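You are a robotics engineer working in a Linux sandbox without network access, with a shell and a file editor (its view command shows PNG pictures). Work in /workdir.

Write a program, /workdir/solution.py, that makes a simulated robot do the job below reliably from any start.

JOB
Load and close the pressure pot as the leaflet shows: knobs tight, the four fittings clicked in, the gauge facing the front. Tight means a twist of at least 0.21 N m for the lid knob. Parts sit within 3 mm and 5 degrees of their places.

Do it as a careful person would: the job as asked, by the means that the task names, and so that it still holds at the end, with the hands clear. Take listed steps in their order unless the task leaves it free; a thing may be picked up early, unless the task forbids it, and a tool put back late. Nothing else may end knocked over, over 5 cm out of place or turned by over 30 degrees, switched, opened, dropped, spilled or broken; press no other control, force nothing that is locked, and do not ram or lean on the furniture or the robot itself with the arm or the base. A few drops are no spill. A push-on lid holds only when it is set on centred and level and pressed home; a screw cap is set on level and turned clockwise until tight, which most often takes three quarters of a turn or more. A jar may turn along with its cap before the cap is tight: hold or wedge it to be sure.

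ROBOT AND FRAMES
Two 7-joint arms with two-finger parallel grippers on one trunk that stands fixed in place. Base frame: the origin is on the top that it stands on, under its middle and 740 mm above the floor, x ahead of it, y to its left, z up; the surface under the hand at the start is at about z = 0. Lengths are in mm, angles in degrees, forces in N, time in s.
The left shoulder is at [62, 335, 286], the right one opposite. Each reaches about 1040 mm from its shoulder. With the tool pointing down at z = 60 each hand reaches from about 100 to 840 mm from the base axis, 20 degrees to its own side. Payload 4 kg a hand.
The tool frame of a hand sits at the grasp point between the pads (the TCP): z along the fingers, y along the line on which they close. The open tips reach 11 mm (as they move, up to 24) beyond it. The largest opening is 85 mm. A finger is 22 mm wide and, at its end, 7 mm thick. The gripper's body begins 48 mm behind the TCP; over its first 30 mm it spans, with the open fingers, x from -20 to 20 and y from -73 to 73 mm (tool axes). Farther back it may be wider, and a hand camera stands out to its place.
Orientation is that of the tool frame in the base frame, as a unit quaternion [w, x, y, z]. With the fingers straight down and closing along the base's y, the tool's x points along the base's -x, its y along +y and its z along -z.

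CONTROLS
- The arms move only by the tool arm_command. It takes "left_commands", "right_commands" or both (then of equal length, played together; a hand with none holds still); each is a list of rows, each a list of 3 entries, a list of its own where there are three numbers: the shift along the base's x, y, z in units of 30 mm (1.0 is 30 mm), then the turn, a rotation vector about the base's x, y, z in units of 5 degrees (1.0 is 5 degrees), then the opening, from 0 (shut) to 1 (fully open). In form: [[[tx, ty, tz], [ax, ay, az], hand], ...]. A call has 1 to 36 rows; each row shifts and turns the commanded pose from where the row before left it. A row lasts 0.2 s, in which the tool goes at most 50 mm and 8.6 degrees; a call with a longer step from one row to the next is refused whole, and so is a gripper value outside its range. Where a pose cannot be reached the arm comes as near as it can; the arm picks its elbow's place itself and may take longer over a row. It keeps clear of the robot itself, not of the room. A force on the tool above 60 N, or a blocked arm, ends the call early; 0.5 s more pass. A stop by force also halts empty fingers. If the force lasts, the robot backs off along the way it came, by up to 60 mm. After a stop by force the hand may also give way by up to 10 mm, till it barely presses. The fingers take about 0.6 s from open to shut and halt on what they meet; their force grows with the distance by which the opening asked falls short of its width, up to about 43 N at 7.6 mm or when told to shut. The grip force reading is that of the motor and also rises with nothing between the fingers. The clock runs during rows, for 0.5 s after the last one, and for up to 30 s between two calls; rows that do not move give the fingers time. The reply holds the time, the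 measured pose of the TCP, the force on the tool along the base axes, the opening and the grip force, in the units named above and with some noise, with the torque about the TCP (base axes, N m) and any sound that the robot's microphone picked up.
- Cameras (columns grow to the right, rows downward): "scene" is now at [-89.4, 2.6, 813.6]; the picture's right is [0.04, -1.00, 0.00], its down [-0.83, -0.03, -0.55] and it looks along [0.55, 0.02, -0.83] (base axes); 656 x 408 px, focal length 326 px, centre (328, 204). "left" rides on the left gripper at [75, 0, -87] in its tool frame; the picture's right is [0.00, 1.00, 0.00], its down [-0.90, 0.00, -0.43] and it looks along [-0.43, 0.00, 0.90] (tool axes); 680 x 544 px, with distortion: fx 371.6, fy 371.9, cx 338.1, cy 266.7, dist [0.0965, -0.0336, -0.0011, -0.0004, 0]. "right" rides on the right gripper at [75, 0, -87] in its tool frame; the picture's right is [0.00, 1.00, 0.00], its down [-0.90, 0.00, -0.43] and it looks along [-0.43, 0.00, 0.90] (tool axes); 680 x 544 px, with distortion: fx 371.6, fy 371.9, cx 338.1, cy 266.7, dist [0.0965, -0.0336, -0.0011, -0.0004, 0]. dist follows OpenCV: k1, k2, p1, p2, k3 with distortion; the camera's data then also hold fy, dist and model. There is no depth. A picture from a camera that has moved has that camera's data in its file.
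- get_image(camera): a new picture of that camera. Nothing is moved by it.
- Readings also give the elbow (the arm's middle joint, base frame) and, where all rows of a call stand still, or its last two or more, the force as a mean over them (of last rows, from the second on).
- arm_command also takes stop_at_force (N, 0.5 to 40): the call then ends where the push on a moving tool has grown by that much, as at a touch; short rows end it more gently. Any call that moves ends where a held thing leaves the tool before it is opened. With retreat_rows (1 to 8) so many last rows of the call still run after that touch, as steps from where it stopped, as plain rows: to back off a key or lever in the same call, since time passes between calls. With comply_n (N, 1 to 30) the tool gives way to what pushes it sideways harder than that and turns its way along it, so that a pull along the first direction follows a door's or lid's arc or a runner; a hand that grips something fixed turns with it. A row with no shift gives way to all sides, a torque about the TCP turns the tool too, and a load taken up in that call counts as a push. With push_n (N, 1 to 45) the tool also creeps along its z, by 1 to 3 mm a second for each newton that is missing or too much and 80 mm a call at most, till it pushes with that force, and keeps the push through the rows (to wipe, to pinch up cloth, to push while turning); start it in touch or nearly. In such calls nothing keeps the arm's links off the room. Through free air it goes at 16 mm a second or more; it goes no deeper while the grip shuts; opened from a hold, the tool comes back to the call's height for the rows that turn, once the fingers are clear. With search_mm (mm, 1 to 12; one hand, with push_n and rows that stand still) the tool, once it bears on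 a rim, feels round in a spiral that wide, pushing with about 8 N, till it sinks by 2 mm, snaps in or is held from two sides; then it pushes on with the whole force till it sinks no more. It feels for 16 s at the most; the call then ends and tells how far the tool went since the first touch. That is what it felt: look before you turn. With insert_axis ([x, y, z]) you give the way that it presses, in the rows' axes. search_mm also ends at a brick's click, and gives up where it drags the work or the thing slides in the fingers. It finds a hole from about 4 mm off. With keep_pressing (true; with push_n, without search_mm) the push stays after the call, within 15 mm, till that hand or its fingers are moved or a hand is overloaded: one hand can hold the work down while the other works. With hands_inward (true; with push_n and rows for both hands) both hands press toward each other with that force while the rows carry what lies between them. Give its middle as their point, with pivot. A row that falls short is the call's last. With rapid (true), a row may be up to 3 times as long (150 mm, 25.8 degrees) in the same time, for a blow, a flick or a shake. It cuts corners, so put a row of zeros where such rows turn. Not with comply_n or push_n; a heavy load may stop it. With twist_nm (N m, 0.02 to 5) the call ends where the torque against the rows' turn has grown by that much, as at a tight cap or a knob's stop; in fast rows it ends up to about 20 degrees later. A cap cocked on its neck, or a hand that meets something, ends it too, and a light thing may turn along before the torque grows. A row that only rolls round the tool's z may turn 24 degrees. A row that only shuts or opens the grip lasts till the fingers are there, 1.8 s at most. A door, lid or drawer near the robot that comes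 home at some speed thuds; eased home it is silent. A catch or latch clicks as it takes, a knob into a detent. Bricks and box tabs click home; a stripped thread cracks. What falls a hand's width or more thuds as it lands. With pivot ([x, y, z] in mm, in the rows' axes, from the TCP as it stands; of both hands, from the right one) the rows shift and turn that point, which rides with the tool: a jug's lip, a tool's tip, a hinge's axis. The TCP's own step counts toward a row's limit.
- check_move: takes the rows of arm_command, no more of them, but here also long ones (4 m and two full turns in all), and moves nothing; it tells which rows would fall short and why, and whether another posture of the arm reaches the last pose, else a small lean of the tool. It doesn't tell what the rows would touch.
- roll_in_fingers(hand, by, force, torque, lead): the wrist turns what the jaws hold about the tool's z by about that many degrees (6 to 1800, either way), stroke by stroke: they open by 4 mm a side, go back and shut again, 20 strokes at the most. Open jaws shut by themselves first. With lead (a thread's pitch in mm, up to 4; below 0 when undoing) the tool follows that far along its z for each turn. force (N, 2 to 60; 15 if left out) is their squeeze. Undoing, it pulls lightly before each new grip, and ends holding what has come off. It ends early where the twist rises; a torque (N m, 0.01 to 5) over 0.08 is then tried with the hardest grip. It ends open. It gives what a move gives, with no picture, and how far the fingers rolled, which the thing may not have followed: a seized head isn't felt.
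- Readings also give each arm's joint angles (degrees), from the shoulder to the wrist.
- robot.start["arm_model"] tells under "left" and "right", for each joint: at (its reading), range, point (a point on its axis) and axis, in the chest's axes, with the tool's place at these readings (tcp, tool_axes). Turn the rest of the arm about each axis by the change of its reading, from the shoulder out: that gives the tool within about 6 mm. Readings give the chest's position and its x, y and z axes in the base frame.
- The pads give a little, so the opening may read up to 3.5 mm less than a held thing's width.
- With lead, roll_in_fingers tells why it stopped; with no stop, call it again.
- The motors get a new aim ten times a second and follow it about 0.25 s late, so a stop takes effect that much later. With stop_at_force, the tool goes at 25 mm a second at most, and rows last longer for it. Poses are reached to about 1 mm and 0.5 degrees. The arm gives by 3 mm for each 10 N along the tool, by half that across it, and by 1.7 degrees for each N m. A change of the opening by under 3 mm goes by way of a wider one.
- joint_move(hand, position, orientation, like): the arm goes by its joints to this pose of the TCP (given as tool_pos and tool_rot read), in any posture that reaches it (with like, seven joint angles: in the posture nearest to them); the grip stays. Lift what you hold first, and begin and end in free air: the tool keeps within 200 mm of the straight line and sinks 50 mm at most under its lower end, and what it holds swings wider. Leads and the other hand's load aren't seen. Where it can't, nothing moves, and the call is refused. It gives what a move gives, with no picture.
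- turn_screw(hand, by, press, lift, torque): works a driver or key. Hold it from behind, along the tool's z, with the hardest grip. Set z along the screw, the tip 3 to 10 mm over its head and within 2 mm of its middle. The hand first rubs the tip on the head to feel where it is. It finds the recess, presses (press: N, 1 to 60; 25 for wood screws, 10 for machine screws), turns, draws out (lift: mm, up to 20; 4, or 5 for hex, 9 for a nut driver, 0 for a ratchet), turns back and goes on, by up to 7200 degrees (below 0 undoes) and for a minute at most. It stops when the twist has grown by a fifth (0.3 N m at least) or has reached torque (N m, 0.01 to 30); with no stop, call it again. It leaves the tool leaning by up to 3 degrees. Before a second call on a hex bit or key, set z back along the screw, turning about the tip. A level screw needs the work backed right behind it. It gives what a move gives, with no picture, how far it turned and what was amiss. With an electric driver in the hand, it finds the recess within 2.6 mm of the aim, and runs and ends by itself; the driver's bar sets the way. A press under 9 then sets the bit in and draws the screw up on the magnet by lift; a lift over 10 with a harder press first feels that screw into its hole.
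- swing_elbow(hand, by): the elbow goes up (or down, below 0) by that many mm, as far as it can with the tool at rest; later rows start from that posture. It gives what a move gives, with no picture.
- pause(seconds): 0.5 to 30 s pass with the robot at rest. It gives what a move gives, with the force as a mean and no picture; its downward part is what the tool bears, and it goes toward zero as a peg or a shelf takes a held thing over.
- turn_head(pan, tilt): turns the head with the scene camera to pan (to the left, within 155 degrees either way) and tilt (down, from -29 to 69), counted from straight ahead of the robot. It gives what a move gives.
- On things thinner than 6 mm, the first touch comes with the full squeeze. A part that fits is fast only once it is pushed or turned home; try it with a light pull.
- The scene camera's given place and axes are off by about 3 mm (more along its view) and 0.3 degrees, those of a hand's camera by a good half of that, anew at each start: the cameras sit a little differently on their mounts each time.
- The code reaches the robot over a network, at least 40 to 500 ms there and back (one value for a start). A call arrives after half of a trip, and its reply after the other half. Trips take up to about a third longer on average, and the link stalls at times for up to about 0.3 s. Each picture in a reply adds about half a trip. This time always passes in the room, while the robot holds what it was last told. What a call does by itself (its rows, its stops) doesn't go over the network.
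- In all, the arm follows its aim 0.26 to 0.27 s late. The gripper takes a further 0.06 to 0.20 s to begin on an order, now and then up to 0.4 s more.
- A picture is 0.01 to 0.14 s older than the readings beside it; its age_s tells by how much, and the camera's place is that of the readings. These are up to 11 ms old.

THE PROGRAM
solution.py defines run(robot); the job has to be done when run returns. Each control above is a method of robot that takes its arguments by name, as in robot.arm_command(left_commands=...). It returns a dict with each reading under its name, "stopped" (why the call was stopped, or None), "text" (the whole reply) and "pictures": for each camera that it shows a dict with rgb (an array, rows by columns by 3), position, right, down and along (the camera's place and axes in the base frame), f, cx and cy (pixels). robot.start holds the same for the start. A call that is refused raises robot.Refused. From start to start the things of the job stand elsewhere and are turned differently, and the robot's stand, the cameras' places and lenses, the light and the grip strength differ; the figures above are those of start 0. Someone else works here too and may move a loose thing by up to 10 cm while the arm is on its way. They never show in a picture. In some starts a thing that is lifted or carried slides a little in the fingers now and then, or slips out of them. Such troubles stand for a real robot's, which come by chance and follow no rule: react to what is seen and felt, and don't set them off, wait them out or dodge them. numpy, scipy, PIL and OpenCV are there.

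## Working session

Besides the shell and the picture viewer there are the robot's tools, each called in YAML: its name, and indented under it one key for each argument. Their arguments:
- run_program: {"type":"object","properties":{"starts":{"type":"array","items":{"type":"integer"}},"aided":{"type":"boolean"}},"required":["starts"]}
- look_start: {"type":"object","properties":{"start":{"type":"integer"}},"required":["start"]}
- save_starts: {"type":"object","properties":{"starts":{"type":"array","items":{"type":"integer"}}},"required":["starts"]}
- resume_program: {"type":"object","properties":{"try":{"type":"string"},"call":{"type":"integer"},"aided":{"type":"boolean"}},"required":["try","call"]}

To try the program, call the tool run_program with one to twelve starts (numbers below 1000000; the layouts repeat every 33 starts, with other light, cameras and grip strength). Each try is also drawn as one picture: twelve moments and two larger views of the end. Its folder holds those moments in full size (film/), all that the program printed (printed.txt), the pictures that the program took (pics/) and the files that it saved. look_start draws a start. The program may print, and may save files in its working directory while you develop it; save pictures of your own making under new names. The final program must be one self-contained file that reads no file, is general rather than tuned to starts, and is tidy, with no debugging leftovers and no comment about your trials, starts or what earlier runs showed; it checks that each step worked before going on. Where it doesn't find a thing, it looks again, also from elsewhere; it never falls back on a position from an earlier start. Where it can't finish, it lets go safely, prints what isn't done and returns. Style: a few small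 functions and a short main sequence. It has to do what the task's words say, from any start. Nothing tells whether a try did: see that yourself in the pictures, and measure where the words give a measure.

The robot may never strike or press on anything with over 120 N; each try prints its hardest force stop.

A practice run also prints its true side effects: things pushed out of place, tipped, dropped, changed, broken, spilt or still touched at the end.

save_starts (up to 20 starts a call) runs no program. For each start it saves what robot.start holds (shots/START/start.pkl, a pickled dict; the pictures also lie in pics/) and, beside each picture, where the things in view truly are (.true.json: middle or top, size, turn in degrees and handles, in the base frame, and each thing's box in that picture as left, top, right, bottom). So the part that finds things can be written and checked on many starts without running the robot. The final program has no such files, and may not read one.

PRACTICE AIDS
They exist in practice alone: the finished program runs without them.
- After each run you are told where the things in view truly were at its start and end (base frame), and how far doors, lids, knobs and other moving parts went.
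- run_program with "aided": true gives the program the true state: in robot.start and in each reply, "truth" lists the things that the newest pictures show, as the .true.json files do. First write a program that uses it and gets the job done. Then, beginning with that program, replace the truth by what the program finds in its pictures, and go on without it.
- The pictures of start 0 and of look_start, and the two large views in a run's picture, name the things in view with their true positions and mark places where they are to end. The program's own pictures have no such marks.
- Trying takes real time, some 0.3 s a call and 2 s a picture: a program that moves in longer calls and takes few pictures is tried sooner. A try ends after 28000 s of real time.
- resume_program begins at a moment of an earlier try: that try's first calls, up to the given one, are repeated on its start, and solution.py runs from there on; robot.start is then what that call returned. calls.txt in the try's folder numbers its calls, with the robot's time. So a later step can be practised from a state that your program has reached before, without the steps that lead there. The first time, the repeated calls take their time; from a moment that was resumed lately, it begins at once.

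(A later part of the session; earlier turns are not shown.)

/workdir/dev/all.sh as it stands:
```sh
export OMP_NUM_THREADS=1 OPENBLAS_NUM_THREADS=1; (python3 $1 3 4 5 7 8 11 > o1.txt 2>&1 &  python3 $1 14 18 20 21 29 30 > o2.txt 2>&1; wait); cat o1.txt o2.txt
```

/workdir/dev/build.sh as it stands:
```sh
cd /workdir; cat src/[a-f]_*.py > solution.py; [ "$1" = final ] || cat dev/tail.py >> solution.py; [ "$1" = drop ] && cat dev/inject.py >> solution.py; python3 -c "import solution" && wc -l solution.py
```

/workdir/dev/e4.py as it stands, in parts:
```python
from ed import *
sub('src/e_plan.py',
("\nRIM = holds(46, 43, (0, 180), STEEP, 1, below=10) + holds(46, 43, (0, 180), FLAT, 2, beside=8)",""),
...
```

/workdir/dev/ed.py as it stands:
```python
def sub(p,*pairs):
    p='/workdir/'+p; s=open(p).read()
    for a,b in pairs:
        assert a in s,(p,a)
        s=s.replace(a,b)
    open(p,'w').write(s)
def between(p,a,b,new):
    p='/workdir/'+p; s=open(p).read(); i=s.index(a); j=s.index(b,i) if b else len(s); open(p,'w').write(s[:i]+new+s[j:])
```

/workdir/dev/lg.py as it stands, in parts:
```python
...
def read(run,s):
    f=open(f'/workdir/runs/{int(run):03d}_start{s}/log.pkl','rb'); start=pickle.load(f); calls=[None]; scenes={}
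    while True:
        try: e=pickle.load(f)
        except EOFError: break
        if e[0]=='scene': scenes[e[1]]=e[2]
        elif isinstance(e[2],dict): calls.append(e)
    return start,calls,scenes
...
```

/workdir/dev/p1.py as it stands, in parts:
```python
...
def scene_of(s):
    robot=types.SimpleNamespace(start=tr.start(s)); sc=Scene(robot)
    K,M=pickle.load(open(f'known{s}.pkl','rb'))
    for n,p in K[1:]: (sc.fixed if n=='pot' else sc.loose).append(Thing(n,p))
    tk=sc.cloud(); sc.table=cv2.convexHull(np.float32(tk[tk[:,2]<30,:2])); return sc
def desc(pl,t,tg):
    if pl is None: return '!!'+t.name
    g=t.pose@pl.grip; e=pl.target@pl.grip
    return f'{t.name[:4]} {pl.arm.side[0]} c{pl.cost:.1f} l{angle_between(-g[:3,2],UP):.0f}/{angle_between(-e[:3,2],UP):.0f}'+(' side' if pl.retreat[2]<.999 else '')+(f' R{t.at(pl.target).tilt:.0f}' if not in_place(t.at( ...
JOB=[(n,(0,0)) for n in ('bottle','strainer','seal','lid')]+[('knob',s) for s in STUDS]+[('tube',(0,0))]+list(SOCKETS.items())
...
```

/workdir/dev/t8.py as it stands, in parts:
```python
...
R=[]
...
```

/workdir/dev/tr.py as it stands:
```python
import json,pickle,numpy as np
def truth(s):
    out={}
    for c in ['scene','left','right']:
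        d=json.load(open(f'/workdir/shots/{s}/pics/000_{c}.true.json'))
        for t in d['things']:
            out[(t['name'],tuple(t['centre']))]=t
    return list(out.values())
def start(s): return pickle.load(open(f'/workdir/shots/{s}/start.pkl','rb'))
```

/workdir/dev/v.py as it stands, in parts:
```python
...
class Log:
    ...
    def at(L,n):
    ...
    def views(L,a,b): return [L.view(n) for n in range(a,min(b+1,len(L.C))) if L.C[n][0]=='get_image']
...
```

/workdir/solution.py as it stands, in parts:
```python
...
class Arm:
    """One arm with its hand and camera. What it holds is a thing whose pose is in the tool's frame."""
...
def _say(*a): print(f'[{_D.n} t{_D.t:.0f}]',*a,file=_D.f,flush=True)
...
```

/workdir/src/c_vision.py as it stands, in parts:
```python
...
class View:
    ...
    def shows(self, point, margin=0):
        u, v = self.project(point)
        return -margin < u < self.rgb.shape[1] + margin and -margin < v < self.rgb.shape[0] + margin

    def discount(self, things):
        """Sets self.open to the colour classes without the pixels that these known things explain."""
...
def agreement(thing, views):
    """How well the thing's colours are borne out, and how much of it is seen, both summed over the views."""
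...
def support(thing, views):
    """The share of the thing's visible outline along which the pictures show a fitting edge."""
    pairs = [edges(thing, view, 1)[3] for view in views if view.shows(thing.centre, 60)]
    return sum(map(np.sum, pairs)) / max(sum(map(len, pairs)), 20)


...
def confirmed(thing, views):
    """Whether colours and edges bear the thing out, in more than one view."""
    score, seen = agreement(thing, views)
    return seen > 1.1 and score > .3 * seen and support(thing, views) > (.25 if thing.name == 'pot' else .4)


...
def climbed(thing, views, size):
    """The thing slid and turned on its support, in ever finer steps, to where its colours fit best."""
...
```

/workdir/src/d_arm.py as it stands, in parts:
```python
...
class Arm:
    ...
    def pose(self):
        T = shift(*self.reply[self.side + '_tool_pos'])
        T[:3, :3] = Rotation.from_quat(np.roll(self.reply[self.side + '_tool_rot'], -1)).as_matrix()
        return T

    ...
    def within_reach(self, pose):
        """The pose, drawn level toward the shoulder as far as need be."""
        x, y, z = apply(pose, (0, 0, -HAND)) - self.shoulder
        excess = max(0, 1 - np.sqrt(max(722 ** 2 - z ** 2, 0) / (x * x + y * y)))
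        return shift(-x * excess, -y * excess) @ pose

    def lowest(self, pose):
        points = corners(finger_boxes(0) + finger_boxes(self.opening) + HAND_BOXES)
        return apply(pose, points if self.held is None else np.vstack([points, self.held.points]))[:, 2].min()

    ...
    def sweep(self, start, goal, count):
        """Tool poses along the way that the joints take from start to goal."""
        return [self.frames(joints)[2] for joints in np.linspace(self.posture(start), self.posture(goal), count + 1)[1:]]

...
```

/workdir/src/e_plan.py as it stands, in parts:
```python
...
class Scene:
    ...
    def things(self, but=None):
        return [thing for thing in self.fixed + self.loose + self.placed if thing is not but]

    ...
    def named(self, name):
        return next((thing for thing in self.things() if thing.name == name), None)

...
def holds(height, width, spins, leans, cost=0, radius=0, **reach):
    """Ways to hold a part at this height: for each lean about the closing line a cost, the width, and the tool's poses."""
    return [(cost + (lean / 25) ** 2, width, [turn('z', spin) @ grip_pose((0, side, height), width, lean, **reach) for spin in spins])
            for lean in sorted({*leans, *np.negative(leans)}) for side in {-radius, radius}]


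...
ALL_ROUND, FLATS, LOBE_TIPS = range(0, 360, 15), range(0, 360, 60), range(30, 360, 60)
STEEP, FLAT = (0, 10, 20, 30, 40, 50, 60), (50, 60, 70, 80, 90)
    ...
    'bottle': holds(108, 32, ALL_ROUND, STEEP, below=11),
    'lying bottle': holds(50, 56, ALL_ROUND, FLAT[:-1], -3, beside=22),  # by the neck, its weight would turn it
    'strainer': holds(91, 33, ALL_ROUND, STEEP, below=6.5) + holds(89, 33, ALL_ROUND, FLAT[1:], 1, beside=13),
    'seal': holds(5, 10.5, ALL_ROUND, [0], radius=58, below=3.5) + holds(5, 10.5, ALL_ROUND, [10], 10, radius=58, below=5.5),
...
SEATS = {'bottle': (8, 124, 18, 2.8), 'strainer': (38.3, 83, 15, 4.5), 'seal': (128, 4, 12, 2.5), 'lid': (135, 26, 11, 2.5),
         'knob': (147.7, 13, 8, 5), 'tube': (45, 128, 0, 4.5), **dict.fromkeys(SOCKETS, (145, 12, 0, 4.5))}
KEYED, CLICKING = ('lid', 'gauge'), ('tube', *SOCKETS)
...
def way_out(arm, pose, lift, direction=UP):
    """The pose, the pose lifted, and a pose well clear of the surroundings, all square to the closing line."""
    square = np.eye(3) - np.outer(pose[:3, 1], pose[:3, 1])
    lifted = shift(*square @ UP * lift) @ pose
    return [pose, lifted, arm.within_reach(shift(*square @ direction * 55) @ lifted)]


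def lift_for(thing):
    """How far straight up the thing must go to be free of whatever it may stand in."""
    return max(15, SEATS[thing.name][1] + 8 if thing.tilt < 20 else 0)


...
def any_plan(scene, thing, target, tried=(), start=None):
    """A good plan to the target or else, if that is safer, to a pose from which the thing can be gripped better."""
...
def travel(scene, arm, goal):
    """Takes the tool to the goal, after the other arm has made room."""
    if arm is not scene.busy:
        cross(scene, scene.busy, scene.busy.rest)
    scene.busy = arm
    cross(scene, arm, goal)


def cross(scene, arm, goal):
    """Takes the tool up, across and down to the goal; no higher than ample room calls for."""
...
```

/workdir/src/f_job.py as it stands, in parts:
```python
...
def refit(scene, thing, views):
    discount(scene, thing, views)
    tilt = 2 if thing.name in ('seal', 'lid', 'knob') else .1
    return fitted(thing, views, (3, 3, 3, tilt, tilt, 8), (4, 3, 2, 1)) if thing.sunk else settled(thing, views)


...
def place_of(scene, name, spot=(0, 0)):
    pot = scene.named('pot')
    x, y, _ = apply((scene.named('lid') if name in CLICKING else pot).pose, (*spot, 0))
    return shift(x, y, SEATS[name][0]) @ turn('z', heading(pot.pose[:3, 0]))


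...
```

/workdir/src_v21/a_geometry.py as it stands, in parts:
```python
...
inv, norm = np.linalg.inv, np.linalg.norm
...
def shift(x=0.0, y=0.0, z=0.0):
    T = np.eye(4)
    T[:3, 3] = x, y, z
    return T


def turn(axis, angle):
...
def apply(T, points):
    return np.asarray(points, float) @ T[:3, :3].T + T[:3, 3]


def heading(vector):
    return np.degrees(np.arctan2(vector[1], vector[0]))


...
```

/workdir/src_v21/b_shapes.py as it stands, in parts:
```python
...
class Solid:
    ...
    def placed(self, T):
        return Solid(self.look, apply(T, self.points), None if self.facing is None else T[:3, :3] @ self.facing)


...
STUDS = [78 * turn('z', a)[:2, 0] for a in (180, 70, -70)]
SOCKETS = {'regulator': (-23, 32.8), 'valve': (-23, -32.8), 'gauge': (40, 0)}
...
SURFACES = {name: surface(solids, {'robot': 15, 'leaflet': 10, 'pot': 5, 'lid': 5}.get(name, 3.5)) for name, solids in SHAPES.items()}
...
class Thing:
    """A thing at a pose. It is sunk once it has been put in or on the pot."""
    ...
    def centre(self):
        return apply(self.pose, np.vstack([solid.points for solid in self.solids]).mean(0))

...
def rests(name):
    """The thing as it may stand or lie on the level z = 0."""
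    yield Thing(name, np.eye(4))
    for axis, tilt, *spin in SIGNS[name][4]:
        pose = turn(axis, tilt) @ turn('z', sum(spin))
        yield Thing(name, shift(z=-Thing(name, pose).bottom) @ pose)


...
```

```bash
cd /workdir/dev; cat > p3.py <<'E'
# lying bottle stress test
from p1 import *
from scipy.spatial import cKDTree
for s in map(int,sys.argv[1:]):
    rng=np.random.default_rng(s); sc=scene_of(s); pot=sc.named('pot').pose; out=[]; n='bottle'
    t=sc.named(n); tg=pot@shift(0,0,8); R=list(rests(n)); p0=t.pose[:2,3].copy()
    tree=cKDTree(np.vstack([apply(x.pose,SURFACES[x.name]) for x in sc.things(t)]))
    for k in range(6):
        while True:
            t.pose=shift(*(p0+rng.normal(0,130,2)))@turn('z',rng.uniform(0,360))@R[1].pose
            P=apply(t.pose,SURFACES[n])
            if tree.query(P)[0].min()>3 and np.abs(apply(inv(pot),P)[:,:2]).max(1).min()>76 and t.centre[0]>100: break
        t0=time.time(); pl=any_plan(sc,t,tg,[]); d=tree.query(P)[0].min()
        out.append(desc(pl,t,tg)[4:]+(f' w{pl.width:.0f}' if pl else f'{t.centre.round()}')+f' d{d:.0f} {time.time()-t0:.0f}s')
    print(s,' | '.join(out),flush=True)
E
bash all.sh p3.py
```

```text
3  l c3.2 l40/50 R0 w56 d25 3s |  l c2.0 l40/50 R0 w56 d154 2s |  l c4.3 l0/0 R90 w56 d11 16s |  l c10.2 l10/80 R0 w56 d69 3s |  l c5.8 l20/20 R90 w56 d20 11s |  r c4.3 l0/0 R90 w56 d6 11s
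4  l c5.4 l0/0 R90 w56 d9 10s |  l c4.3 l0/0 R90 w56 d20 21s |  l c5.1 l0/0 R90 w56 d7 18s |  l c9.7 l10/80 R0 w56 d73 3s |  l c4.4 l30/60 R0 w56 d116 2s |  l c5.5 l20/20 R90 w56 d52 5s
5  l c10.1 l10/80 R0 w56 d144 2s |  l c3.1 l40/50 R0 w56 d30 2s |  r c5.1 l0/0 R90 w56 d13 20s |  l c6.9 l20/70 R0 w56 d113 2s |  l c4.2 l0/0 R90 w56 d49 15s |  l c4.7 l20/20 R90 w56 d27 10s
7  l c5.7 l20/20 R90 w56 d14 10s |  r c2.2 l40/50 R0 w56 d106 2s |  r c2.1 l40/50 R0 w56 d25 2s |  l c5.3 l20/20 R90 w56 d56 15s |  l c4.7 l20/20 R90 w56 d4 14s |  r c4.8 l20/20 R90 w56 d18 11s
8  l c6.7 l40/50 R0 w56 d43 2s |  l c9.7 l10/80 R0 w56 d26 2s |  r c7.4 l30/60 R0 w56 d40 3s |  l c4.5 l20/20 R90 w56 d41 15s |  l c4.7 l20/20 R90 w56 d28 6s |  l c4.4 l20/20 R90 w56 d152 6s
11  r c1.8 l40/50 R0 w56 d71 2s | ttle[144. 359.  28.] d6 6s |  r c1.6 l40/50 R0 w56 d20 3s |  r c5.3 l0/0 R90 w56 d33 14s |  r c5.1 l20/20 R90 w56 d43 15s |  l c11.7 l20/20 R90 w56 d3 11s
14  r c3.7 l30/60 R0 w56 d8 3s |  l c3.8 l0/0 R90 w56 d33 19s |  l c11.2 l20/70 R0 w56 d210 2s |  l c10.0 l40/50 R0 w56 d290 2s |  l c7.9 l20/20 side R90 w56 d7 12s |  l c6.8 l20/70 R0 w56 d86 3s
18  r c4.8 l20/20 R90 w56 d35 22s |  l c6.0 l20/20 R90 w56 d115 9s |  l c6.2 l20/20 R90 w56 d109 10s |  l c4.2 l0/0 R90 w56 d18 12s |  l c3.5 l40/50 R0 w56 d18 2s |  l c10.5 l10/80 R0 w56 d38 2s
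20  l c2.9 l40/50 R0 w56 d34 2s |  l c2.4 l40/50 R0 w56 d58 2s |  l c7.4 l20/70 R0 w56 d42 2s |  l c4.6 l40/50 R0 w56 d9 2s |  l c6.8 l30/60 R0 w56 d19 3s |  l c2.9 l40/50 R0 w56 d49 3s
21  l c2.3 l40/50 R0 w56 d145 3s | ttle[960. 153.  28.] d97 4s |  l c9.3 l0/0 R90 w56 d43 28s | ttle[819. 526.  28.] d241 27s |  l c4.9 l30/60 R0 w56 d61 3s | ttle[896. 142.  28.] d49 4s
29  r c1.7 l40/50 R0 w56 d50 3s |  r c3.8 l30/60 R0 w56 d52 2s |  r c4.2 l30/60 R0 w56 d71 2s |  l c9.8 l40/50 R0 w56 d251 2s |  l c4.3 l0/0 R90 w56 d11 8s |  l c8.1 l40/50 R0 w56 d264 2s
30  r c4.3 l20/20 R90 w56 d125 7s |  r c1.6 l40/50 R0 w56 d11 2s | ttle[490. 237.  28.] d19 9s |  r c3.6 l0/0 R90 w56 d15 15s |  r c1.6 l40/50 R0 w56 d76 2s |  r c2.0 l40/50 R0 w56 d61 2s
```

```bash
cd /workdir/dev; cat > fp.py <<'E'
# false positives of the 'fallen into its place' guess: tested on the close views of the step before
from v import *
import re
for run,s in [(20,x) for x in map(int,sys.argv[1:])]:
    L=Log(run,s); ks=sorted(L.S); tr=open(f'/workdir/runs/{run:03d}_start{s}/trace.txt').read()
    steps=[(int(n),w) for n,w in re.findall(r'\[(\d+) t\d+\] ===== (\w+)',tr)]; out=[]; kn=0
    for n,w in steps:
        if w=='tighten': continue
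        sc=L.at(n); spot=STUDS[kn] if w=='knob' else SOCKETS.get(w,(0,0)); kn+=w=='knob'
        V=L.views(max(1,n-16),n)[-4:]; V=[v for v in V if v.shows(sc.named('pot').centre)]
        g=Thing(w,place_of(sc,w,spot),True); discount(sc,g,V)
        for t in (refit(sc,g,V[-2:]),refit(sc,climbed(g,V,80),V)):
            a=agreement(t,V); out.append(f'{"!!" if confirmed(t,V) else ""}{w[:4]} {a[0]/max(a[1],.01):.2f}/{support(t,V):.2f}')
    print(s,' '.join(o for o in out if '!!' in o or float(o.split()[1].split('/')[0])>.1),flush=True)
E
export OMP_NUM_THREADS=1; python fp.py 20 21 22 23 24 25 26 27 28 29 31 32
```

```text
20 
21 
22 
23 
24 bott 0.17/0.13
25 
26 
27 
28 
29 knob 0.21/0.42
31 bott 0.19/0.14
32 
```

```bash
cd /workdir/dev; python - <<'E'
from ed import *
sub('src/e_plan.py',("""    'lying bottle': holds(50, 56, ALL_ROUND, FLAT[:-1], -3, beside=22),  # by the neck, its weight would turn it
""","""    # Held by its neck, a lying bottle would turn in the fingers under its own weight.
    'lying bottle': holds(50, 56, ALL_ROUND, FLAT, -3, beside=22) + holds(50, 56, ALL_ROUND, FLAT, 1, beside=12),
"""))
E
bash all.sh p3.py | tr '|' '\n' | grep -a ttle
cat > cr.py <<'E'
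# levels that cross() picks, with a kinematic stand-in
from p1 import *
class K(Arm):
    T=None
    pose=property(lambda s:s.T)
    def move(s,g,*a,**k): s.T=g; s.log.append(f'm{s.lowest(g):.0f}')
    def unwind(s): pass
    def fly(s,g): s.log.append(f'f{min(map(s.lowest,s.sweep(s.T,g,20))):.0f}'); s.T=g
for s in map(int,sys.argv[1:]):
    sc=scene_of(s); pot=sc.named('pot').pose; out=[]; tt=0
    for a in sc.arms: a.__class__=K; a.T=a.rest; a.log=[]
    for n,xy in JOB:
        t=[x for x in sc.loose if x.name==n][0]
        if t.tilt>12 and n not in KEYED: t.pose=shift(*t.pose[:3,3])@turn('z',heading(t.pose[:3,2]))@turn('y',t.tilt)
        tg=pot@shift(*xy,SEATS[n][0]); pl=any_plan(sc,t,tg,[]); a=pl.arm; a.opening=pl.width+11
        t0=time.time(); travel(sc,a,way_out(a,t.pose@pl.grip,15,pl.retreat)[2]); a.log=[]; a.opening=0
        a.held=Thing(n,inv(pl.grip)); a.T=way_out(a,t.pose@pl.grip,lift_for(t),pl.retreat)[2]
        travel(sc,a,a.within_reach(shift(z=SEATS[n][1]+50)@pl.target@pl.grip)); out.append(n[:3]+' '+','.join(a.log)); a.held=None; tt+=time.time()-t0
        sc.loose.remove(t); sc.placed.append(Thing(n,tg,True))
    print(s,' '.join(out),f'{tt:.0f}s',flush=True)
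E
bash all.sh cr.py
```

```text
 ttle[144. 359.  28.] d6 37s 
 ttle[960. 153.  28.] d97 7s 
 ttle[490. 237.  28.] d19 25s 
3 bot m211,f211,m182 str m211,f211,m171 sea m211,f211,m182 lid m251,f241,m211 kno m211,f211,m211 kno m211,f211,m211 kno m231,f219,m211 tub m211,f212 reg m251,f236,m207 val m230,f231,m207 gau m231,f206,m207 2s
4 bot m211,f211,m181 str m291,f290,m171 sea m211,f211,m181 lid m211,f211,m210 kno m211,f211,m210 kno m211,f206,m210 kno m251,f205,m210 tub m211,f212 reg m231,f231,m206 val m231,f231,m206 gau m230,f231,m206 2s
5 bot m211,f211,m181 str m211,f211,m171 sea m211,f211,m181 lid m211,f211,m210 kno m211,f211,m210 kno m211,f209,m210 kno m231,f212,m210 tub m211,f213 reg m271,f240,m206 val m231,f230,m206 gau m231,f227,m206 2s
7 bot m211,f211,m182 str m211,f211,m171 sea m211,f211,m182 lid m231,f230,m211 kno m211,f211,m210 kno m211,f206,m210 kno m231,f228,m210 tub m211,f212 reg m231,f231,m207 val m271,f244,m207 gau m230,f231,m207 2s
8 bot m211,f211,m181 str m211,f211,m171 sea m211,f211,m181 lid m211,f211,m210 kno m211,f211,m210 kno m211,f211,m210 kno m211,f211,m210 tub m211,f212 reg m331,f251,m206 val m231,f231,m206 gau m211,f211,m62 2s
11 bot m211,f206,m182 str m211,f211,m171 sea m211,f211,m182 lid m231,f217,m211 kno m211,f211,m211 kno m211,f207,m211 kno m211,f211,m211 tub m211,f212 reg m251,f239,m207 val m231,f231,m207 gau m231,f231,m207 1s
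14 bot m211,f211,m182 str m291,f291,m171 sea m211,f211,m182 lid m291,f291,m211 kno m211,f208,m211 kno m231,f213,m211 kno m211,f211,m211 tub m211,f212 reg m231,f231,m207 val m291,f213,m207 gau m230,f231,m207 2s
18 bot m291,f280,m182 str m211,f211,m171 sea m211,f211,m182 lid m211,f210,m211 kno m211,f211,m210 kno m271,f225,m210 kno m211,f209,m210 tub m211,f213 reg m251,f241,m207 val m231,f231,m207 gau m271,f243,m207 2s
20 bot m211,f211,m182 str m211,f211,m171 sea m211,f211,m182 lid m291,f290,m211 kno m211,f211,m211 kno m211,f208,m211 kno m231,f223,m211 tub m211,f212 reg m231,f231,m207 val m231,f231,m207 gau m231,f231,m207 2s
21 bot m211,f211,m182 str m231,f223,m171 sea m211,f211,m182 lid m211,f211,m211 kno m211,f211,m211 kno m211,f205,m211 kno m211,f211,m211 tub m211,f212 reg m231,f231,m207 val m231,f231,m207 gau m230,f230,m207 2s
29 bot m211,f211,m183 str m211,f211,m172 sea m211,f211,m183 lid m211,f211 kno m211,f208 kno m231,f214,m211 kno m211,f211 tub m211,f214 reg m231,f231,m208 val m231,f231,m208 gau m231,f231,m208 1s
30 bot m231,f225,m182 str m211,f211,m171 sea m211,f211,m182 lid m251,f251,m211 kno m211,f211,m211 kno m211,f207,m211 kno m231,f231,m211 tub m211,f212 reg m251,f235,m207 val m231,f231,m207 gau m231,f231,m62 2s
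```

```bash
cd /workdir/dev; cat > inject.py <<'E'


# ======== practice harness: lets go of parts on purpose to exercise the recovery
class _I: left=None; rng=None; todo=set(); k=0; share=None
_call=Arm.call
def _drop(self):
    _I.left=_I.share=None; _say('INJECT drop',self.held.name,self.pose[:3,3].round())
    self.robot.arm_command(**{self.side+'_commands':[[[0,0,0],[0,0,0],min(1,(self.width+14)/85)]]*4})
    _call(self,self.robot.arm_command,**{self.side+'_commands':[[[0,0,0],[0,0,0],0]]})
def _icall(self,control,**a):
    r=_call(self,control,**a)
    if self.held and _I.left is not None:
        _I.left-=1
        if _I.left<0: _drop(self)
    return r
Arm.call=_icall
_fly=Arm.fly
def _ifly(self,goal):
    if self.held and _I.share is not None:
        _fly(self,self.sweep(self.pose,goal,20)[_I.share]); _drop(self)
    _fly(self,goal)
Arm.fly=_ifly
_inst=install
def install(sc,n,*a):
    if _I.rng is None:
        _I.rng=np.random.default_rng(int(abs(sc.named('pot').pose[0,3])*1e4)); _I.todo=set(_I.rng.choice(11,NDROP,replace=False))
    if _I.k in _I.todo:
        if _I.rng.random()<.45: _I.share=int(_I.rng.integers(6,20))
        else: _I.left=int(_I.rng.integers(0,4))
    _I.k+=1
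    try: _inst(sc,n,*a)
    finally: _I.left=_I.share=None
_seat=seat
def seat(*a):
    _I.left=_I.share=None; return _seat(*a)
def tighten_knobs(sc): pass
NDROP=4
E
cd ..; bash dev/build.sh drop; python -c "import solution"; python -m pyflakes solution.py 2>/dev/null | head
```

```text
1445 solution.py
```

run_program:
  starts: [33,34,35,36,37,38,39,40,41,42,43,44]
  aided: true

```text
start 33: the program ran to its end; ended at 3226 s after 1096 calls; force stops 0; side effects: pot air on the floor; picture: runs/022_start33/film.png
truly, at the start (base frame, mm): sealant bottle middle [627.0, 276.0, 57.0], turned 41.0 degrees; neck strainer middle [353.0, 336.0, 50.0], turned 161.0 degrees; lid seal middle [281.0, 193.0, 16.0], turned -90.0 degrees; pot lid middle [294.0, -287.0, 31.0], turned 178.0 degrees; lid knob middle [255.0, 85.0, 12.0], turned 12.0 degrees; lid knob middle [333.0, -107.0, 12.0], turned 6.0 degrees; lid knob middle [297.0, -28.0, 12.0], turned -56.0 degrees; dip tube middle [456.0, 200.0, 90.0], turned -58.0 degrees; pressure gauge middle [515.0, -150.0, 34.0], turned 129.0 degrees; safety valve middle [536.0, 44.0, 24.0], turned 148.0 degrees; air regulator middle [565.0, -288.0, 26.0], turned -20.0 degrees; tube stand middle [456.0, 200.0, 70.0], turned -58.0 degrees; strainer rack middle [396.0, 315.0, 43.0], turned -78.0 degrees; fittings rack middle [485.0, -270.0, 13.0], turned -90.0 degrees; seal rest middle [281.0, 193.0, 6.0], turned -90.0 degrees; lid rest middle [331.0, -274.0, 6.0], turned -120.0 degrees
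truly, at the end (base frame, mm): pot lid middle [407.0, -30.0, 154.0], turned -90.0 degrees; lid knob middle [447.0, 43.0, 159.0], turned -30.0 degrees; lid knob middle [447.0, -103.0, 159.0], turned -90.0 degrees; lid knob middle [342.0, -30.0, 159.0], turned -30.0 degrees; dip tube middle [419.0, -30.0, 123.0], turned 167.0 degrees; pressure gauge middle [515.0, -150.0, 34.0], turned 129.0 degrees; safety valve middle [536.0, 44.0, 24.0], turned 148.0 degrees; strainer rack middle [396.0, 315.0, 43.0], turned -78.0 degrees
the bottle slipped out of the fingers; trying again
the lid slipped out of the fingers; trying again
the fingers did not close on the knob; trying again
the tube slipped out of the fingers; trying again
the regulator slipped out of the fingers; trying again
the regulator is not to be seen; trying again
the regulator is not to be seen; trying again
the regulator is not to be seen; trying again
the regulator is not to be seen; trying again
the regulator is not to be seen; trying again
the regulator is not to be seen; trying again
the regulator is not to be seen; trying again
the regulator is not to be seen; trying again
the regulator is not to be seen; trying again
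the regulator is not to be seen; trying again
the regulator is not to be seen; trying again
Stopped: the regulator could not be put in. Not done: regulator, valve, gauge

start 34: the program ran to its end; ended at 3632 s after 1136 calls; force stops 0; side effects: none; picture: runs/022_start34/film.png
truly, at the start (base frame, mm): sealant bottle middle [569.0, 335.0, 57.0], turned 175.0 degrees; neck strainer middle [477.0, 203.0, 48.0], turned -151.0 degrees; lid seal middle [339.0, 249.0, 16.0], turned -76.0 degrees; pot lid middle [296.0, -197.0, 30.0], turned 61.0 degrees; lid knob middle [333.0, 123.0, 12.0], turned -104.0 degrees; lid knob middle [267.0, 130.0, 12.0], turned -115.0 degrees; lid knob middle [237.0, 40.0, 12.0], turned 73.0 degrees; dip tube middle [429.0, 407.0, 90.0], turned -70.0 degrees; pressure gauge middle [432.0, -43.0, 34.0], turned 157.0 degrees; safety valve middle [335.0, 45.0, 24.0], turned -158.0 degrees; air regulator middle [542.0, -246.0, 26.0], turned -177.0 degrees; seal rest middle [339.0, 249.0, 6.0], turned -76.0 degrees; strainer rack middle [340.0, 405.0, 43.0], turned -90.0 degrees; tube stand middle [429.0, 407.0, 70.0], turned -70.0 degrees; lid rest middle [309.0, -152.0, 6.0], turned -111.0 degrees; fittings rack middle [485.0, -170.0, 13.0], turned -90.0 degrees
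truly, at the end (base frame, mm): pot lid middle [407.0, 70.0, 154.0], turned -90.0 degrees; lid knob middle [342.0, 70.0, 159.0], turned -90.0 degrees; lid knob middle [447.0, 143.0, 159.0], turned -30.0 degrees; lid knob middle [447.0, -3.0, 159.0], turned -150.0 degrees; dip tube middle [420.0, 70.0, 123.0], turned 54.0 degrees; pressure gauge middle [432.0, -43.0, 34.0], turned 157.0 degrees; safety valve middle [335.0, 45.0, 24.0], turned -158.0 degrees; air regulator middle [555.0, -126.0, 26.0], turned 95.0 degrees; strainer rack middle [340.0, 405.0, 43.0], turned -90.0 degrees; tube stand middle [429.0, 407.0, 70.0], turned -70.0 degrees
the strainer slipped out of the fingers; trying again
there is no safe grip on the strainer; trying again
there is no safe grip on the strainer; trying again
there is no safe grip on the strainer; trying again
there is no safe grip on the strainer; trying again
the lid slipped out of the fingers; trying again
the tube slipped out of the fingers; trying again
the tube slipped out of the fingers; trying again
the regulator slipped out of the fingers; trying again
the regulator slipped out of the fingers; trying again
the regulator is not to be seen; trying again
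the regulator is not to be seen; trying again
the regulator is not to be seen; trying again
the regulator is not to be seen; trying again
the regulator is not to be seen; trying again
the regulator is not to be seen; trying again
the regulator is not to be seen; trying again
the regulator is not to be seen; trying again
the regulator is not to be seen; trying again
the regulator is not to be seen; trying again
Stopped: the regulator could not be put in. Not done: regulator, valve, gauge

start 35: the program ran to its end; ended at 3517 s after 1162 calls; force stops 0; side effects: none; picture: runs/022_start35/film.png
truly, at the start (base frame, mm): sealant bottle middle [513.0, 173.0, 57.0], turned -24.0 degrees; neck strainer middle [598.0, 419.0, 48.0], turned 15.0 degrees; lid seal middle [257.0, 270.0, 16.0], turned -117.0 degrees; pot lid middle [196.0, -135.0, 27.0], turned 84.0 degrees; lid knob middle [265.0, 138.0, 12.0], turned -100.0 degrees; lid knob middle [235.0, 77.0, 12.0], turned -74.0 degrees; lid knob middle [222.0, -5.0, 12.0], turned -102.0 degrees; dip tube middle [485.0, 290.0, 90.0], turned -96.0 degrees; pressure gauge middle [408.0, -93.0, 34.0], turned -130.0 degrees; safety valve middle [351.0, -267.0, 24.0], turned -165.0 degrees; air regulator middle [561.0, -81.0, 26.0], turned -117.0 degrees; strainer rack middle [340.0, 405.0, 43.0], turned -90.0 degrees; tube stand middle [485.0, 290.0, 70.0], turned -96.0 degrees; fittings rack middle [457.0, -185.0, 13.0], turned -73.0 degrees; leaflet middle [699.0, -150.0, 133.0], turned -90.0 degrees; lid rest middle [288.0, -146.0, 6.0], turned -86.0 degrees
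truly, at the end (base frame, mm): pot lid middle [407.0, 69.0, 154.0], turned -90.0 degrees; lid knob middle [342.0, 70.0, 159.0], turned -30.0 degrees; lid knob middle [447.0, 143.0, 159.0], turned -30.0 degrees; lid knob middle [447.0, -3.0, 159.0], turned -150.0 degrees; dip tube middle [420.0, 69.0, 123.0], turned -176.0 degrees; pressure gauge middle [39.0, -290.0, 11.0], turned -99.0 degrees; safety valve middle [397.0, 36.0, 169.0], turned -150.0 degrees; air regulator middle [397.0, 102.0, 171.0], turned 1.0 degrees; strainer rack middle [340.0, 405.0, 43.0], turned -90.0 degrees
the strainer slipped out of the fingers; trying again
the lid slipped out of the fingers; trying again
the knob slipped out of the fingers; trying again
the fingers did not close on the knob; trying again
the gauge slipped out of the fingers; trying again
the gauge is not to be seen; trying again
the gauge is not to be seen; trying again
the gauge is not to be seen; trying again
the gauge is not to be seen; trying again
the gauge is not to be seen; trying again
the gauge is not to be seen; trying again
the gauge is not to be seen; trying again
the gauge is not to be seen; trying again
the gauge is not to be seen; trying again
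the gauge is not to be seen; trying again
the gauge is not to be seen; trying again
Stopped: the gauge could not be put in. Not done: gauge

start 36: the program ran to its end; ended at 2460 s after 729 calls; force stops 0; side effects: none; picture: runs/022_start36/film.png
truly, at the start (base frame, mm): sealant bottle middle [476.0, 87.0, 57.0], turned -30.0 degrees; neck strainer middle [338.0, 45.0, 48.0], turned -90.0 degrees; lid seal middle [294.0, 192.0, 16.0], turned -96.0 degrees; pot lid middle [235.0, -339.0, 28.0], turned 114.0 degrees; lid knob middle [278.0, 75.0, 12.0], turned -58.0 degrees; lid knob middle [287.0, -37.0, 12.0], turned 73.0 degrees; lid knob middle [269.0, -140.0, 12.0], turned -171.0 degrees; dip tube middle [584.0, 186.0, 90.0], turned -120.0 degrees; pressure gauge middle [309.0, -264.0, 15.0], turned -53.0 degrees; safety valve middle [514.0, -59.0, 24.0], turned 34.0 degrees; air regulator middle [507.0, -131.0, 26.0], turned 174.0 degrees; strainer rack middle [340.0, 305.0, 43.0], turned -90.0 degrees; seal rest middle [294.0, 192.0, 6.0], turned -96.0 degrees; fittings rack middle [490.0, -299.0, 13.0], turned -94.0 degrees; leaflet middle [681.0, -260.0, 133.0], turned -89.0 degrees; lid rest middle [266.0, -269.0, 6.0], turned -89.0 degrees
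truly, at the end (base frame, mm): sealant bottle middle [420.0, -32.0, 65.0], turned -55.0 degrees; neck strainer middle [389.0, -3.0, 143.0], turned -144.0 degrees; lid seal middle [294.0, 192.0, 16.0], turned -96.0 degrees; pot lid middle [235.0, -339.0, 28.0], turned 114.0 degrees; lid knob middle [278.0, 75.0, 12.0], turned -58.0 degrees; lid knob middle [287.0, -37.0, 12.0], turned 73.0 degrees; lid knob middle [269.0, -140.0, 12.0], turned -171.0 degrees; dip tube middle [584.0, 186.0, 90.0], turned -120.0 degrees; pressure gauge middle [309.0, -264.0, 15.0], turned -53.0 degrees; air regulator middle [507.0, -131.0, 26.0], turned 174.0 degrees; strainer rack middle [340.0, 305.0, 43.0], turned -90.0 degrees
the strainer slipped out of the fingers; trying again
the strainer is not to be seen; trying again
the strainer is not to be seen; trying again
the strainer is not to be seen; trying again
the strainer is not to be seen; trying again
the strainer is not to be seen; trying again
the strainer is not to be seen; trying again
the strainer is not to be seen; trying again
the strainer is not to be seen; trying again
the strainer is not to be seen; trying again
the strainer is not to be seen; trying again
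the strainer is not to be seen; trying again
Stopped: the strainer could not be put in. Not done: strainer, seal, lid, knob, knob, knob, tightening the knobs, tube, regulator, valve, gauge

start 37: the program ran to its end; ended at 1419 s after 552 calls; force stops 0; side effects: none; picture: runs/022_start37/film.png
truly, at the start (base frame, mm): sealant bottle middle [491.0, 406.0, 57.0], turned 165.0 degrees; neck strainer middle [150.0, 374.0, 48.0], turned 39.0 degrees; lid seal middle [308.0, 330.0, 16.0], turned -105.0 degrees; pot lid middle [243.0, -191.0, 27.0], turned -137.0 degrees; lid knob middle [270.0, 147.0, 12.0], turned -78.0 degrees; lid knob middle [344.0, -9.0, 12.0], turned -128.0 degrees; lid knob middle [275.0, 36.0, 12.0], turned -154.0 degrees; dip tube middle [465.0, 313.0, 90.0], turned -111.0 degrees; pressure gauge middle [432.0, -5.0, 34.0], turned -42.0 degrees; safety valve middle [226.0, 11.0, 24.0], turned 84.0 degrees; air regulator middle [508.0, -196.0, 26.0], turned -131.0 degrees; fittings rack middle [435.0, -120.0, 13.0], turned -90.0 degrees; tube stand middle [465.0, 313.0, 70.0], turned -111.0 degrees; lid rest middle [242.0, -98.0, 6.0], turned -82.0 degrees; strainer rack middle [290.0, 455.0, 43.0], turned -90.0 degrees; leaflet middle [649.0, -100.0, 133.0], turned -90.0 degrees
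truly, at the end (base frame, mm): lid seal middle [370.0, 120.0, 132.0], turned -97.0 degrees; pot lid middle [357.0, 120.0, 154.0], turned -90.0 degrees; lid knob middle [292.0, 120.0, 159.0], turned -30.0 degrees; lid knob middle [397.0, 47.0, 159.0], turned -142.0 degrees; lid knob middle [397.0, 193.0, 159.0], turned 30.0 degrees; dip tube middle [370.0, 120.0, 123.0], turned -89.0 degrees; pressure gauge middle [411.0, 120.0, 179.0], turned -90.0 degrees; safety valve middle [347.0, 87.0, 169.0], turned 10.0 degrees; air regulator middle [346.0, 153.0, 171.0], turned 143.0 degrees; strainer rack middle [290.0, 455.0, 43.0], turned -90.0 degrees
the strainer slipped out of the fingers; trying again
the seal slipped out of the fingers; trying again
the knob slipped out of the fingers; trying again
the regulator slipped out of the fingers; trying again

start 38: the program ran to its end; ended at 2071 s after 743 calls; force stops 0; side effects: none; picture: runs/022_start38/film.png
truly, at the start (base frame, mm): sealant bottle middle [556.0, 253.0, 57.0], turned -48.0 degrees; neck strainer middle [493.0, 572.0, 48.0], turned 155.0 degrees; lid seal middle [228.0, 361.0, 16.0], turned -79.0 degrees; pot lid middle [234.0, -174.0, 25.0], turned -15.0 degrees; lid knob middle [203.0, 171.0, 12.0], turned -87.0 degrees; lid knob middle [330.0, 116.0, 12.0], turned -90.0 degrees; lid knob middle [265.0, 179.0, 12.0], turned 110.0 degrees; dip tube middle [583.0, 428.0, 90.0], turned -113.0 degrees; pressure gauge middle [375.0, 29.0, 34.0], turned 85.0 degrees; safety valve middle [204.0, 36.0, 24.0], turned 132.0 degrees; air regulator middle [395.0, 96.0, 34.0], turned -74.0 degrees; fittings rack middle [426.0, -1.0, 13.0], turned -75.0 degrees; lid rest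 middle [283.0, -73.0, 6.0], turned -105.0 degrees; strainer rack middle [340.0, 505.0, 43.0], turned -90.0 degrees; leaflet middle [675.0, -95.0, 133.0], turned -88.0 degrees; tube stand middle [583.0, 428.0, 70.0], turned -113.0 degrees
truly, at the end (base frame, mm): lid seal middle [421.0, 170.0, 132.0], turned -171.0 degrees; pot lid middle [407.0, 170.0, 154.0], turned -90.0 degrees; lid knob middle [447.0, 97.0, 159.0], turned 30.0 degrees; lid knob middle [342.0, 170.0, 159.0], turned -90.0 degrees; lid knob middle [447.0, 243.0, 159.0], turned 91.0 degrees; dip tube middle [420.0, 170.0, 123.0], turned -158.0 degrees; pressure gauge middle [461.0, 170.0, 179.0], turned -90.0 degrees; safety valve middle [397.0, 137.0, 169.0], turned 102.0 degrees; air regulator middle [396.0, 203.0, 171.0], turned 141.0 degrees; strainer rack middle [340.0, 505.0, 43.0], turned -90.0 degrees; seal rest middle [228.0, 361.0, 6.0], turned -79.0 degrees
the bottle slipped out of the fingers; trying again
the bottle slipped out of the fingers; trying again
the strainer slipped out of the fingers; trying again
the strainer slipped out of the fingers; trying again
the knob slipped out of the fingers; trying again
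the knob slipped out of the fingers; trying again
the fingers did not close on the knob; trying again
the knob slipped out of the fingers; trying again

start 39: the program ran to its end; ended at 3830 s after 1293 calls; force stops 0; side effects: none; picture: runs/022_start39/film.png
truly, at the start (base frame, mm): sealant bottle middle [155.0, 165.0, 57.0], turned 166.0 degrees; neck strainer middle [309.0, 225.0, 48.0], turned -117.0 degrees; lid seal middle [418.0, 169.0, 16.0], turned -82.0 degrees; pot lid middle [248.0, -354.0, 25.0], turned -108.0 degrees; lid knob middle [290.0, 45.0, 12.0], turned -102.0 degrees; lid knob middle [241.0, -16.0, 12.0], turned -170.0 degrees; lid knob middle [323.0, -100.0, 12.0], turned -57.0 degrees; dip tube middle [475.0, 304.0, 90.0], turned -110.0 degrees; pressure gauge middle [432.0, -203.0, 34.0], turned -121.0 degrees; safety valve middle [550.0, 31.0, 24.0], turned -61.0 degrees; air regulator middle [438.0, -140.0, 26.0], turned -66.0 degrees; fittings rack middle [485.0, -270.0, 13.0], turned -90.0 degrees; leaflet middle [670.0, -312.0, 133.0], turned -93.0 degrees; lid rest middle [277.0, -244.0, 6.0], turned -105.0 degrees; strainer rack middle [340.0, 305.0, 43.0], turned -90.0 degrees; seal rest middle [418.0, 169.0, 6.0], turned -82.0 degrees
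truly, at the end (base frame, mm): pot lid middle [407.0, -31.0, 154.0], turned -90.0 degrees; lid knob middle [447.0, 43.0, 159.0], turned -90.0 degrees; lid knob middle [447.0, -103.0, 159.0], turned -90.0 degrees; lid knob middle [342.0, -30.0, 159.0], turned -90.0 degrees; dip tube middle [419.0, -31.0, 123.0], turned -45.0 degrees; pressure gauge middle [290.0, -281.0, 23.0], turned -84.0 degrees; safety valve middle [396.0, -64.0, 169.0], turned 175.0 degrees; air regulator middle [396.0, 2.0, 171.0], turned 68.0 degrees; strainer rack middle [340.0, 306.0, 43.0], turned -89.0 degrees
the fingers did not close on the knob; trying again
the knob slipped out of the fingers; trying again
the knob slipped out of the fingers; trying again
the knob has moved; trying again
the knob has moved; trying again
the knob slipped out of the fingers; trying again
the tube slipped out of the fingers; trying again
the tube has moved; trying again
the tube has moved; trying again
the regulator slipped out of the fingers; trying again
the fingers did not close on the gauge; trying again
the gauge slipped out of the fingers; trying again
the right arm was held up; trying again
the right arm was held up; trying again
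the right arm was held up; trying again
the right arm was held up; trying again
the right arm was held up; trying again
Stopped: the gauge could not be put in. Not done: gauge

start 40: the program ran to its end; ended at 1502 s after 558 calls; force stops 0; side effects: none; picture: runs/022_start40/film.png
truly, at the start (base frame, mm): sealant bottle middle [143.0, -95.0, 57.0], turned -11.0 degrees; neck strainer middle [407.0, 152.0, 48.0], turned -73.0 degrees; lid seal middle [285.0, -91.0, 16.0], turned -12.0 degrees; pot lid middle [727.0, -148.0, 31.0], turned -136.0 degrees; lid knob middle [504.0, -16.0, 12.0], turned -169.0 degrees; lid knob middle [479.0, -103.0, 12.0], turned 2.0 degrees; lid knob middle [567.0, -59.0, 12.0], turned -42.0 degrees; dip tube middle [244.0, 102.0, 90.0], turned 31.0 degrees; pressure gauge middle [581.0, 55.0, 34.0], turned -105.0 degrees; safety valve middle [485.0, 155.0, 24.0], turned -142.0 degrees; air regulator middle [668.0, 218.0, 26.0], turned -105.0 degrees; tube stand middle [244.0, 102.0, 70.0], turned 31.0 degrees; seal rest middle [285.0, -91.0, 6.0], turned -12.0 degrees; strainer rack middle [145.0, -10.0, 43.0], turned 0.0 degrees
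truly, at the end (base frame, mm): pot lid middle [479.0, 57.0, 154.0], turned 0.0 degrees; lid knob middle [480.0, -8.0, 159.0], turned 120.0 degrees; lid knob middle [407.0, 97.0, 159.0], turned -178.0 degrees; lid knob middle [553.0, 97.0, 159.0], turned -120.0 degrees; dip tube middle [479.0, 69.0, 123.0], turned -56.0 degrees; pressure gauge middle [479.0, 110.0, 179.0], turned 0.0 degrees; safety valve middle [512.0, 46.0, 169.0], turned 60.0 degrees; air regulator middle [446.0, 46.0, 171.0], turned 22.0 degrees
the bottle slipped out of the fingers; trying again
the knob slipped out of the fingers; trying again
the knob slipped out of the fingers; trying again
the knob has moved; trying again
the valve slipped out of the fingers; trying again

start 41: the program ran to its end; ended at 2270 s after 691 calls; force stops 0; side effects: none; picture: runs/022_start41/film.png
truly, at the start (base frame, mm): sealant bottle middle [443.0, 313.0, 57.0], turned -116.0 degrees; neck strainer middle [547.0, 389.0, 48.0], turned 167.0 degrees; lid seal middle [301.0, 319.0, 16.0], turned -82.0 degrees; pot lid middle [283.0, -134.0, 31.0], turned -171.0 degrees; lid knob middle [192.0, 97.0, 12.0], turned 168.0 degrees; lid knob middle [239.0, 186.0, 12.0], turned -117.0 degrees; lid knob middle [270.0, 16.0, 12.0], turned -117.0 degrees; dip tube middle [459.0, 425.0, 90.0], turned -86.0 degrees; pressure gauge middle [269.0, 59.0, 17.0], turned -144.0 degrees; safety valve middle [557.0, -115.0, 24.0], turned 104.0 degrees; air regulator middle [421.0, -125.0, 12.0], turned -48.0 degrees; strainer rack middle [340.0, 455.0, 43.0], turned -90.0 degrees; seal rest middle [301.0, 319.0, 6.0], turned -82.0 degrees; fittings rack middle [466.0, -59.0, 13.0], turned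 -76.0 degrees; tube stand middle [459.0, 425.0, 70.0], turned -86.0 degrees; lid rest middle [322.0, -136.0, 6.0], turned -101.0 degrees
truly, at the end (base frame, mm): sealant bottle middle [328.0, 331.0, 38.0], turned -98.0 degrees; neck strainer middle [547.0, 389.0, 48.0], turned 167.0 degrees; lid seal middle [300.0, 318.0, 16.0], turned -82.0 degrees; pot lid middle [283.0, -134.0, 31.0], turned -171.0 degrees; lid knob middle [192.0, 97.0, 12.0], turned 168.0 degrees; lid knob middle [239.0, 186.0, 12.0], turned -117.0 degrees; lid knob middle [270.0, 16.0, 12.0], turned -117.0 degrees; dip tube middle [459.0, 425.0, 90.0], turned -86.0 degrees; pressure gauge middle [269.0, 59.0, 17.0], turned -144.0 degrees; safety valve middle [557.0, -115.0, 24.0], turned 104.0 degrees; air regulator middle [421.0, -125.0, 12.0], turned -48.0 degrees; strainer rack middle [340.0, 455.0, 43.0], turned -90.0 degrees; tube stand middle [459.0, 425.0, 70.0], turned -86.0 degrees
the bottle slipped out of the fingers; trying again
the bottle is not to be seen; trying again
the bottle is not to be seen; trying again
the bottle is not to be seen; trying again
the bottle is not to be seen; trying again
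the bottle is not to be seen; trying again
the bottle is not to be seen; trying again
the bottle is not to be seen; trying again
the bottle is not to be seen; trying again
the bottle is not to be seen; trying again
the bottle is not to be seen; trying again
the bottle is not to be seen; trying again
Stopped: the bottle could not be put in. Not done: bottle, strainer, seal, lid, knob, knob, knob, tightening the knobs, tube, regulator, valve, gauge

start 42: the program ran to its end; ended at 3195 s after 1044 calls; force stops 0; side effects: none; picture: runs/022_start42/film.png
truly, at the start (base frame, mm): sealant bottle middle [489.0, 361.0, 57.0], turned -96.0 degrees; neck strainer middle [569.0, 73.0, 48.0], turned 9.0 degrees; lid seal middle [268.0, 182.0, 16.0], turned -84.0 degrees; pot lid middle [249.0, -276.0, 26.0], turned -89.0 degrees; lid knob middle [211.0, 6.0, 12.0], turned -101.0 degrees; lid knob middle [315.0, 14.0, 12.0], turned 45.0 degrees; lid knob middle [268.0, -58.0, 12.0], turned -105.0 degrees; dip tube middle [441.0, 272.0, 90.0], turned -68.0 degrees; pressure gauge middle [436.0, -145.0, 34.0], turned -26.0 degrees; safety valve middle [415.0, -264.0, 24.0], turned 127.0 degrees; air regulator middle [565.0, -285.0, 26.0], turned -121.0 degrees; fittings rack middle [485.0, -270.0, 13.0], turned -90.0 degrees; lid rest middle [324.0, -202.0, 6.0], turned -90.0 degrees; leaflet middle [699.0, -250.0, 133.0], turned -90.0 degrees; strainer rack middle [340.0, 305.0, 43.0], turned -90.0 degrees; seal rest middle [268.0, 182.0, 6.0], turned -84.0 degrees
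truly, at the end (base frame, mm): pot lid middle [407.0, -29.0, 154.0], turned -90.0 degrees; lid knob middle [447.0, -103.0, 159.0], turned -150.0 degrees; lid knob middle [342.0, -30.0, 159.0], turned 65.0 degrees; lid knob middle [447.0, 43.0, 159.0], turned 91.0 degrees; dip tube middle [419.0, -29.0, 123.0], turned -73.0 degrees; pressure gauge middle [436.0, -145.0, 34.0], turned -26.0 degrees; safety valve middle [415.0, -264.0, 24.0], turned 127.0 degrees; air regulator middle [556.0, 130.0, 27.0], turned 155.0 degrees; strainer rack middle [340.0, 305.0, 43.0], turned -90.0 degrees
the seal slipped out of the fingers; trying again
the lid slipped out of the fingers; trying again
the regulator slipped out of the fingers; trying again
the regulator slipped out of the fingers; trying again
the regulator does not go into its place; trying again
the regulator is not to be seen; trying again
the regulator is not to be seen; trying again
the regulator is not to be seen; trying again
the regulator is not to be seen; trying again
the regulator is not to be seen; trying again
the regulator is not to be seen; trying again
the regulator is not to be seen; trying again
the regulator is not to be seen; trying again
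the regulator is not to be seen; trying again
Stopped: the regulator could not be put in. Not done: regulator, valve, gauge

start 43: the program ran to its end; ended at 2104 s after 726 calls; force stops 0; side effects: none; picture: runs/022_start43/film.png
truly, at the start (base frame, mm): sealant bottle middle [542.0, 294.0, 57.0], turned 30.0 degrees; neck strainer middle [207.0, 125.0, 48.0], turned 165.0 degrees; lid seal middle [407.0, 269.0, 16.0], turned -94.0 degrees; pot lid middle [293.0, -236.0, 31.0], turned 85.0 degrees; lid knob middle [270.0, 220.0, 12.0], turned -102.0 degrees; lid knob middle [299.0, 129.0, 12.0], turned 124.0 degrees; lid knob middle [240.0, -47.0, 12.0], turned -65.0 degrees; dip tube middle [448.0, 390.0, 90.0], turned -94.0 degrees; pressure gauge middle [439.0, -140.0, 34.0], turned 116.0 degrees; safety valve middle [435.0, -213.0, 24.0], turned 172.0 degrees; air regulator middle [507.0, 8.0, 26.0], turned 139.0 degrees; leaflet middle [675.0, -186.0, 133.0], turned -90.0 degrees; fittings rack middle [498.0, -213.0, 13.0], turned -82.0 degrees; lid rest middle [342.0, -195.0, 6.0], turned -88.0 degrees; strainer rack middle [340.0, 405.0, 43.0], turned -90.0 degrees; seal rest middle [407.0, 269.0, 6.0], turned -94.0 degrees
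truly, at the end (base frame, mm): pot lid middle [407.0, 69.0, 154.0], turned -90.0 degrees; lid knob middle [447.0, 143.0, 159.0], turned -90.0 degrees; lid knob middle [342.0, 70.0, 159.0], turned 150.0 degrees; lid knob middle [70.0, -271.0, 14.0], turned -152.0 degrees; dip tube middle [448.0, 390.0, 90.0], turned -94.0 degrees; pressure gauge middle [439.0, -140.0, 34.0], turned 116.0 degrees; safety valve middle [435.0, -213.0, 24.0], turned 172.0 degrees; strainer rack middle [340.0, 405.0, 43.0], turned -90.0 degrees; tube stand middle [448.0, 390.0, 70.0], turned -94.0 degrees
the strainer slipped out of the fingers; trying again
the lid slipped out of the fingers; trying again
the knob slipped out of the fingers; trying again
the left arm was held up; trying again
the left arm was held up; trying again
the left arm was held up; trying again
the left arm was held up; trying again
the left arm was held up; trying again
the left arm was held up; trying again
the left arm was held up; trying again
the left arm was held up; trying again
the left arm was held up; trying again
the left arm was held up; trying again
the left arm was held up; trying again
Stopped: the knob could not be put in. Not done: knob, tightening the knobs, tube, regulator, valve, gauge

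start 44: the program ran to its end; ended at 2307 s after 867 calls; force stops 0; side effects: none; picture: runs/022_start44/film.png
truly, at the start (base frame, mm): sealant bottle middle [463.0, 162.0, 57.0], turned 69.0 degrees; neck strainer middle [117.0, -59.0, 48.0], turned -108.0 degrees; lid seal middle [355.0, -13.0, 16.0], turned 7.0 degrees; pot lid middle [796.0, -214.0, 26.0], turned 96.0 degrees; lid knob middle [424.0, -169.0, 12.0], turned 5.0 degrees; lid knob middle [486.0, -119.0, 12.0], turned -12.0 degrees; lid knob middle [610.0, -106.0, 12.0], turned 14.0 degrees; dip tube middle [317.0, 155.0, 90.0], turned -25.0 degrees; pressure gauge middle [672.0, 65.0, 34.0], turned -151.0 degrees; safety valve middle [647.0, -179.0, 24.0], turned 149.0 degrees; air regulator middle [919.0, 123.0, 26.0], turned -75.0 degrees; tube stand middle [317.0, 155.0, 70.0], turned -25.0 degrees; strainer rack middle [195.0, -60.0, 43.0], turned 0.0 degrees; seal rest middle [355.0, -13.0, 6.0], turned 7.0 degrees
truly, at the end (base frame, mm): pot lid middle [530.0, 7.0, 154.0], turned 0.0 degrees; lid knob middle [457.0, 47.0, 159.0], turned 0.0 degrees; lid knob middle [530.0, -58.0, 159.0], turned -60.0 degrees; lid knob middle [603.0, 47.0, 159.0], turned 121.0 degrees; dip tube middle [435.0, -10.0, 7.0], turned -12.0 degrees; safety valve middle [647.0, -179.0, 24.0], turned 149.0 degrees; air regulator middle [919.0, 123.0, 26.0], turned -75.0 degrees
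the bottle slipped out of the fingers; trying again
the bottle slipped out of the fingers; trying again
the bottle slipped out of the fingers; trying again
the seal slipped out of the fingers; trying again
the fingers did not close on the knob; trying again
the knob slipped out of the fingers; trying again
the tube slipped out of the fingers; trying again
the tube has moved; trying again
the tube has moved; trying again
the tube slipped out of the fingers; trying again
the left arm was held up; trying again
the left arm was held up; trying again
the left arm was held up; trying again
the left arm was held up; trying again
the left arm was held up; trying again
the left arm was held up; trying again
the left arm was held up; trying again
the left arm was held up; trying again
Stopped: the tube could not be put in. Not done: tube, regulator, valve, gauge
```

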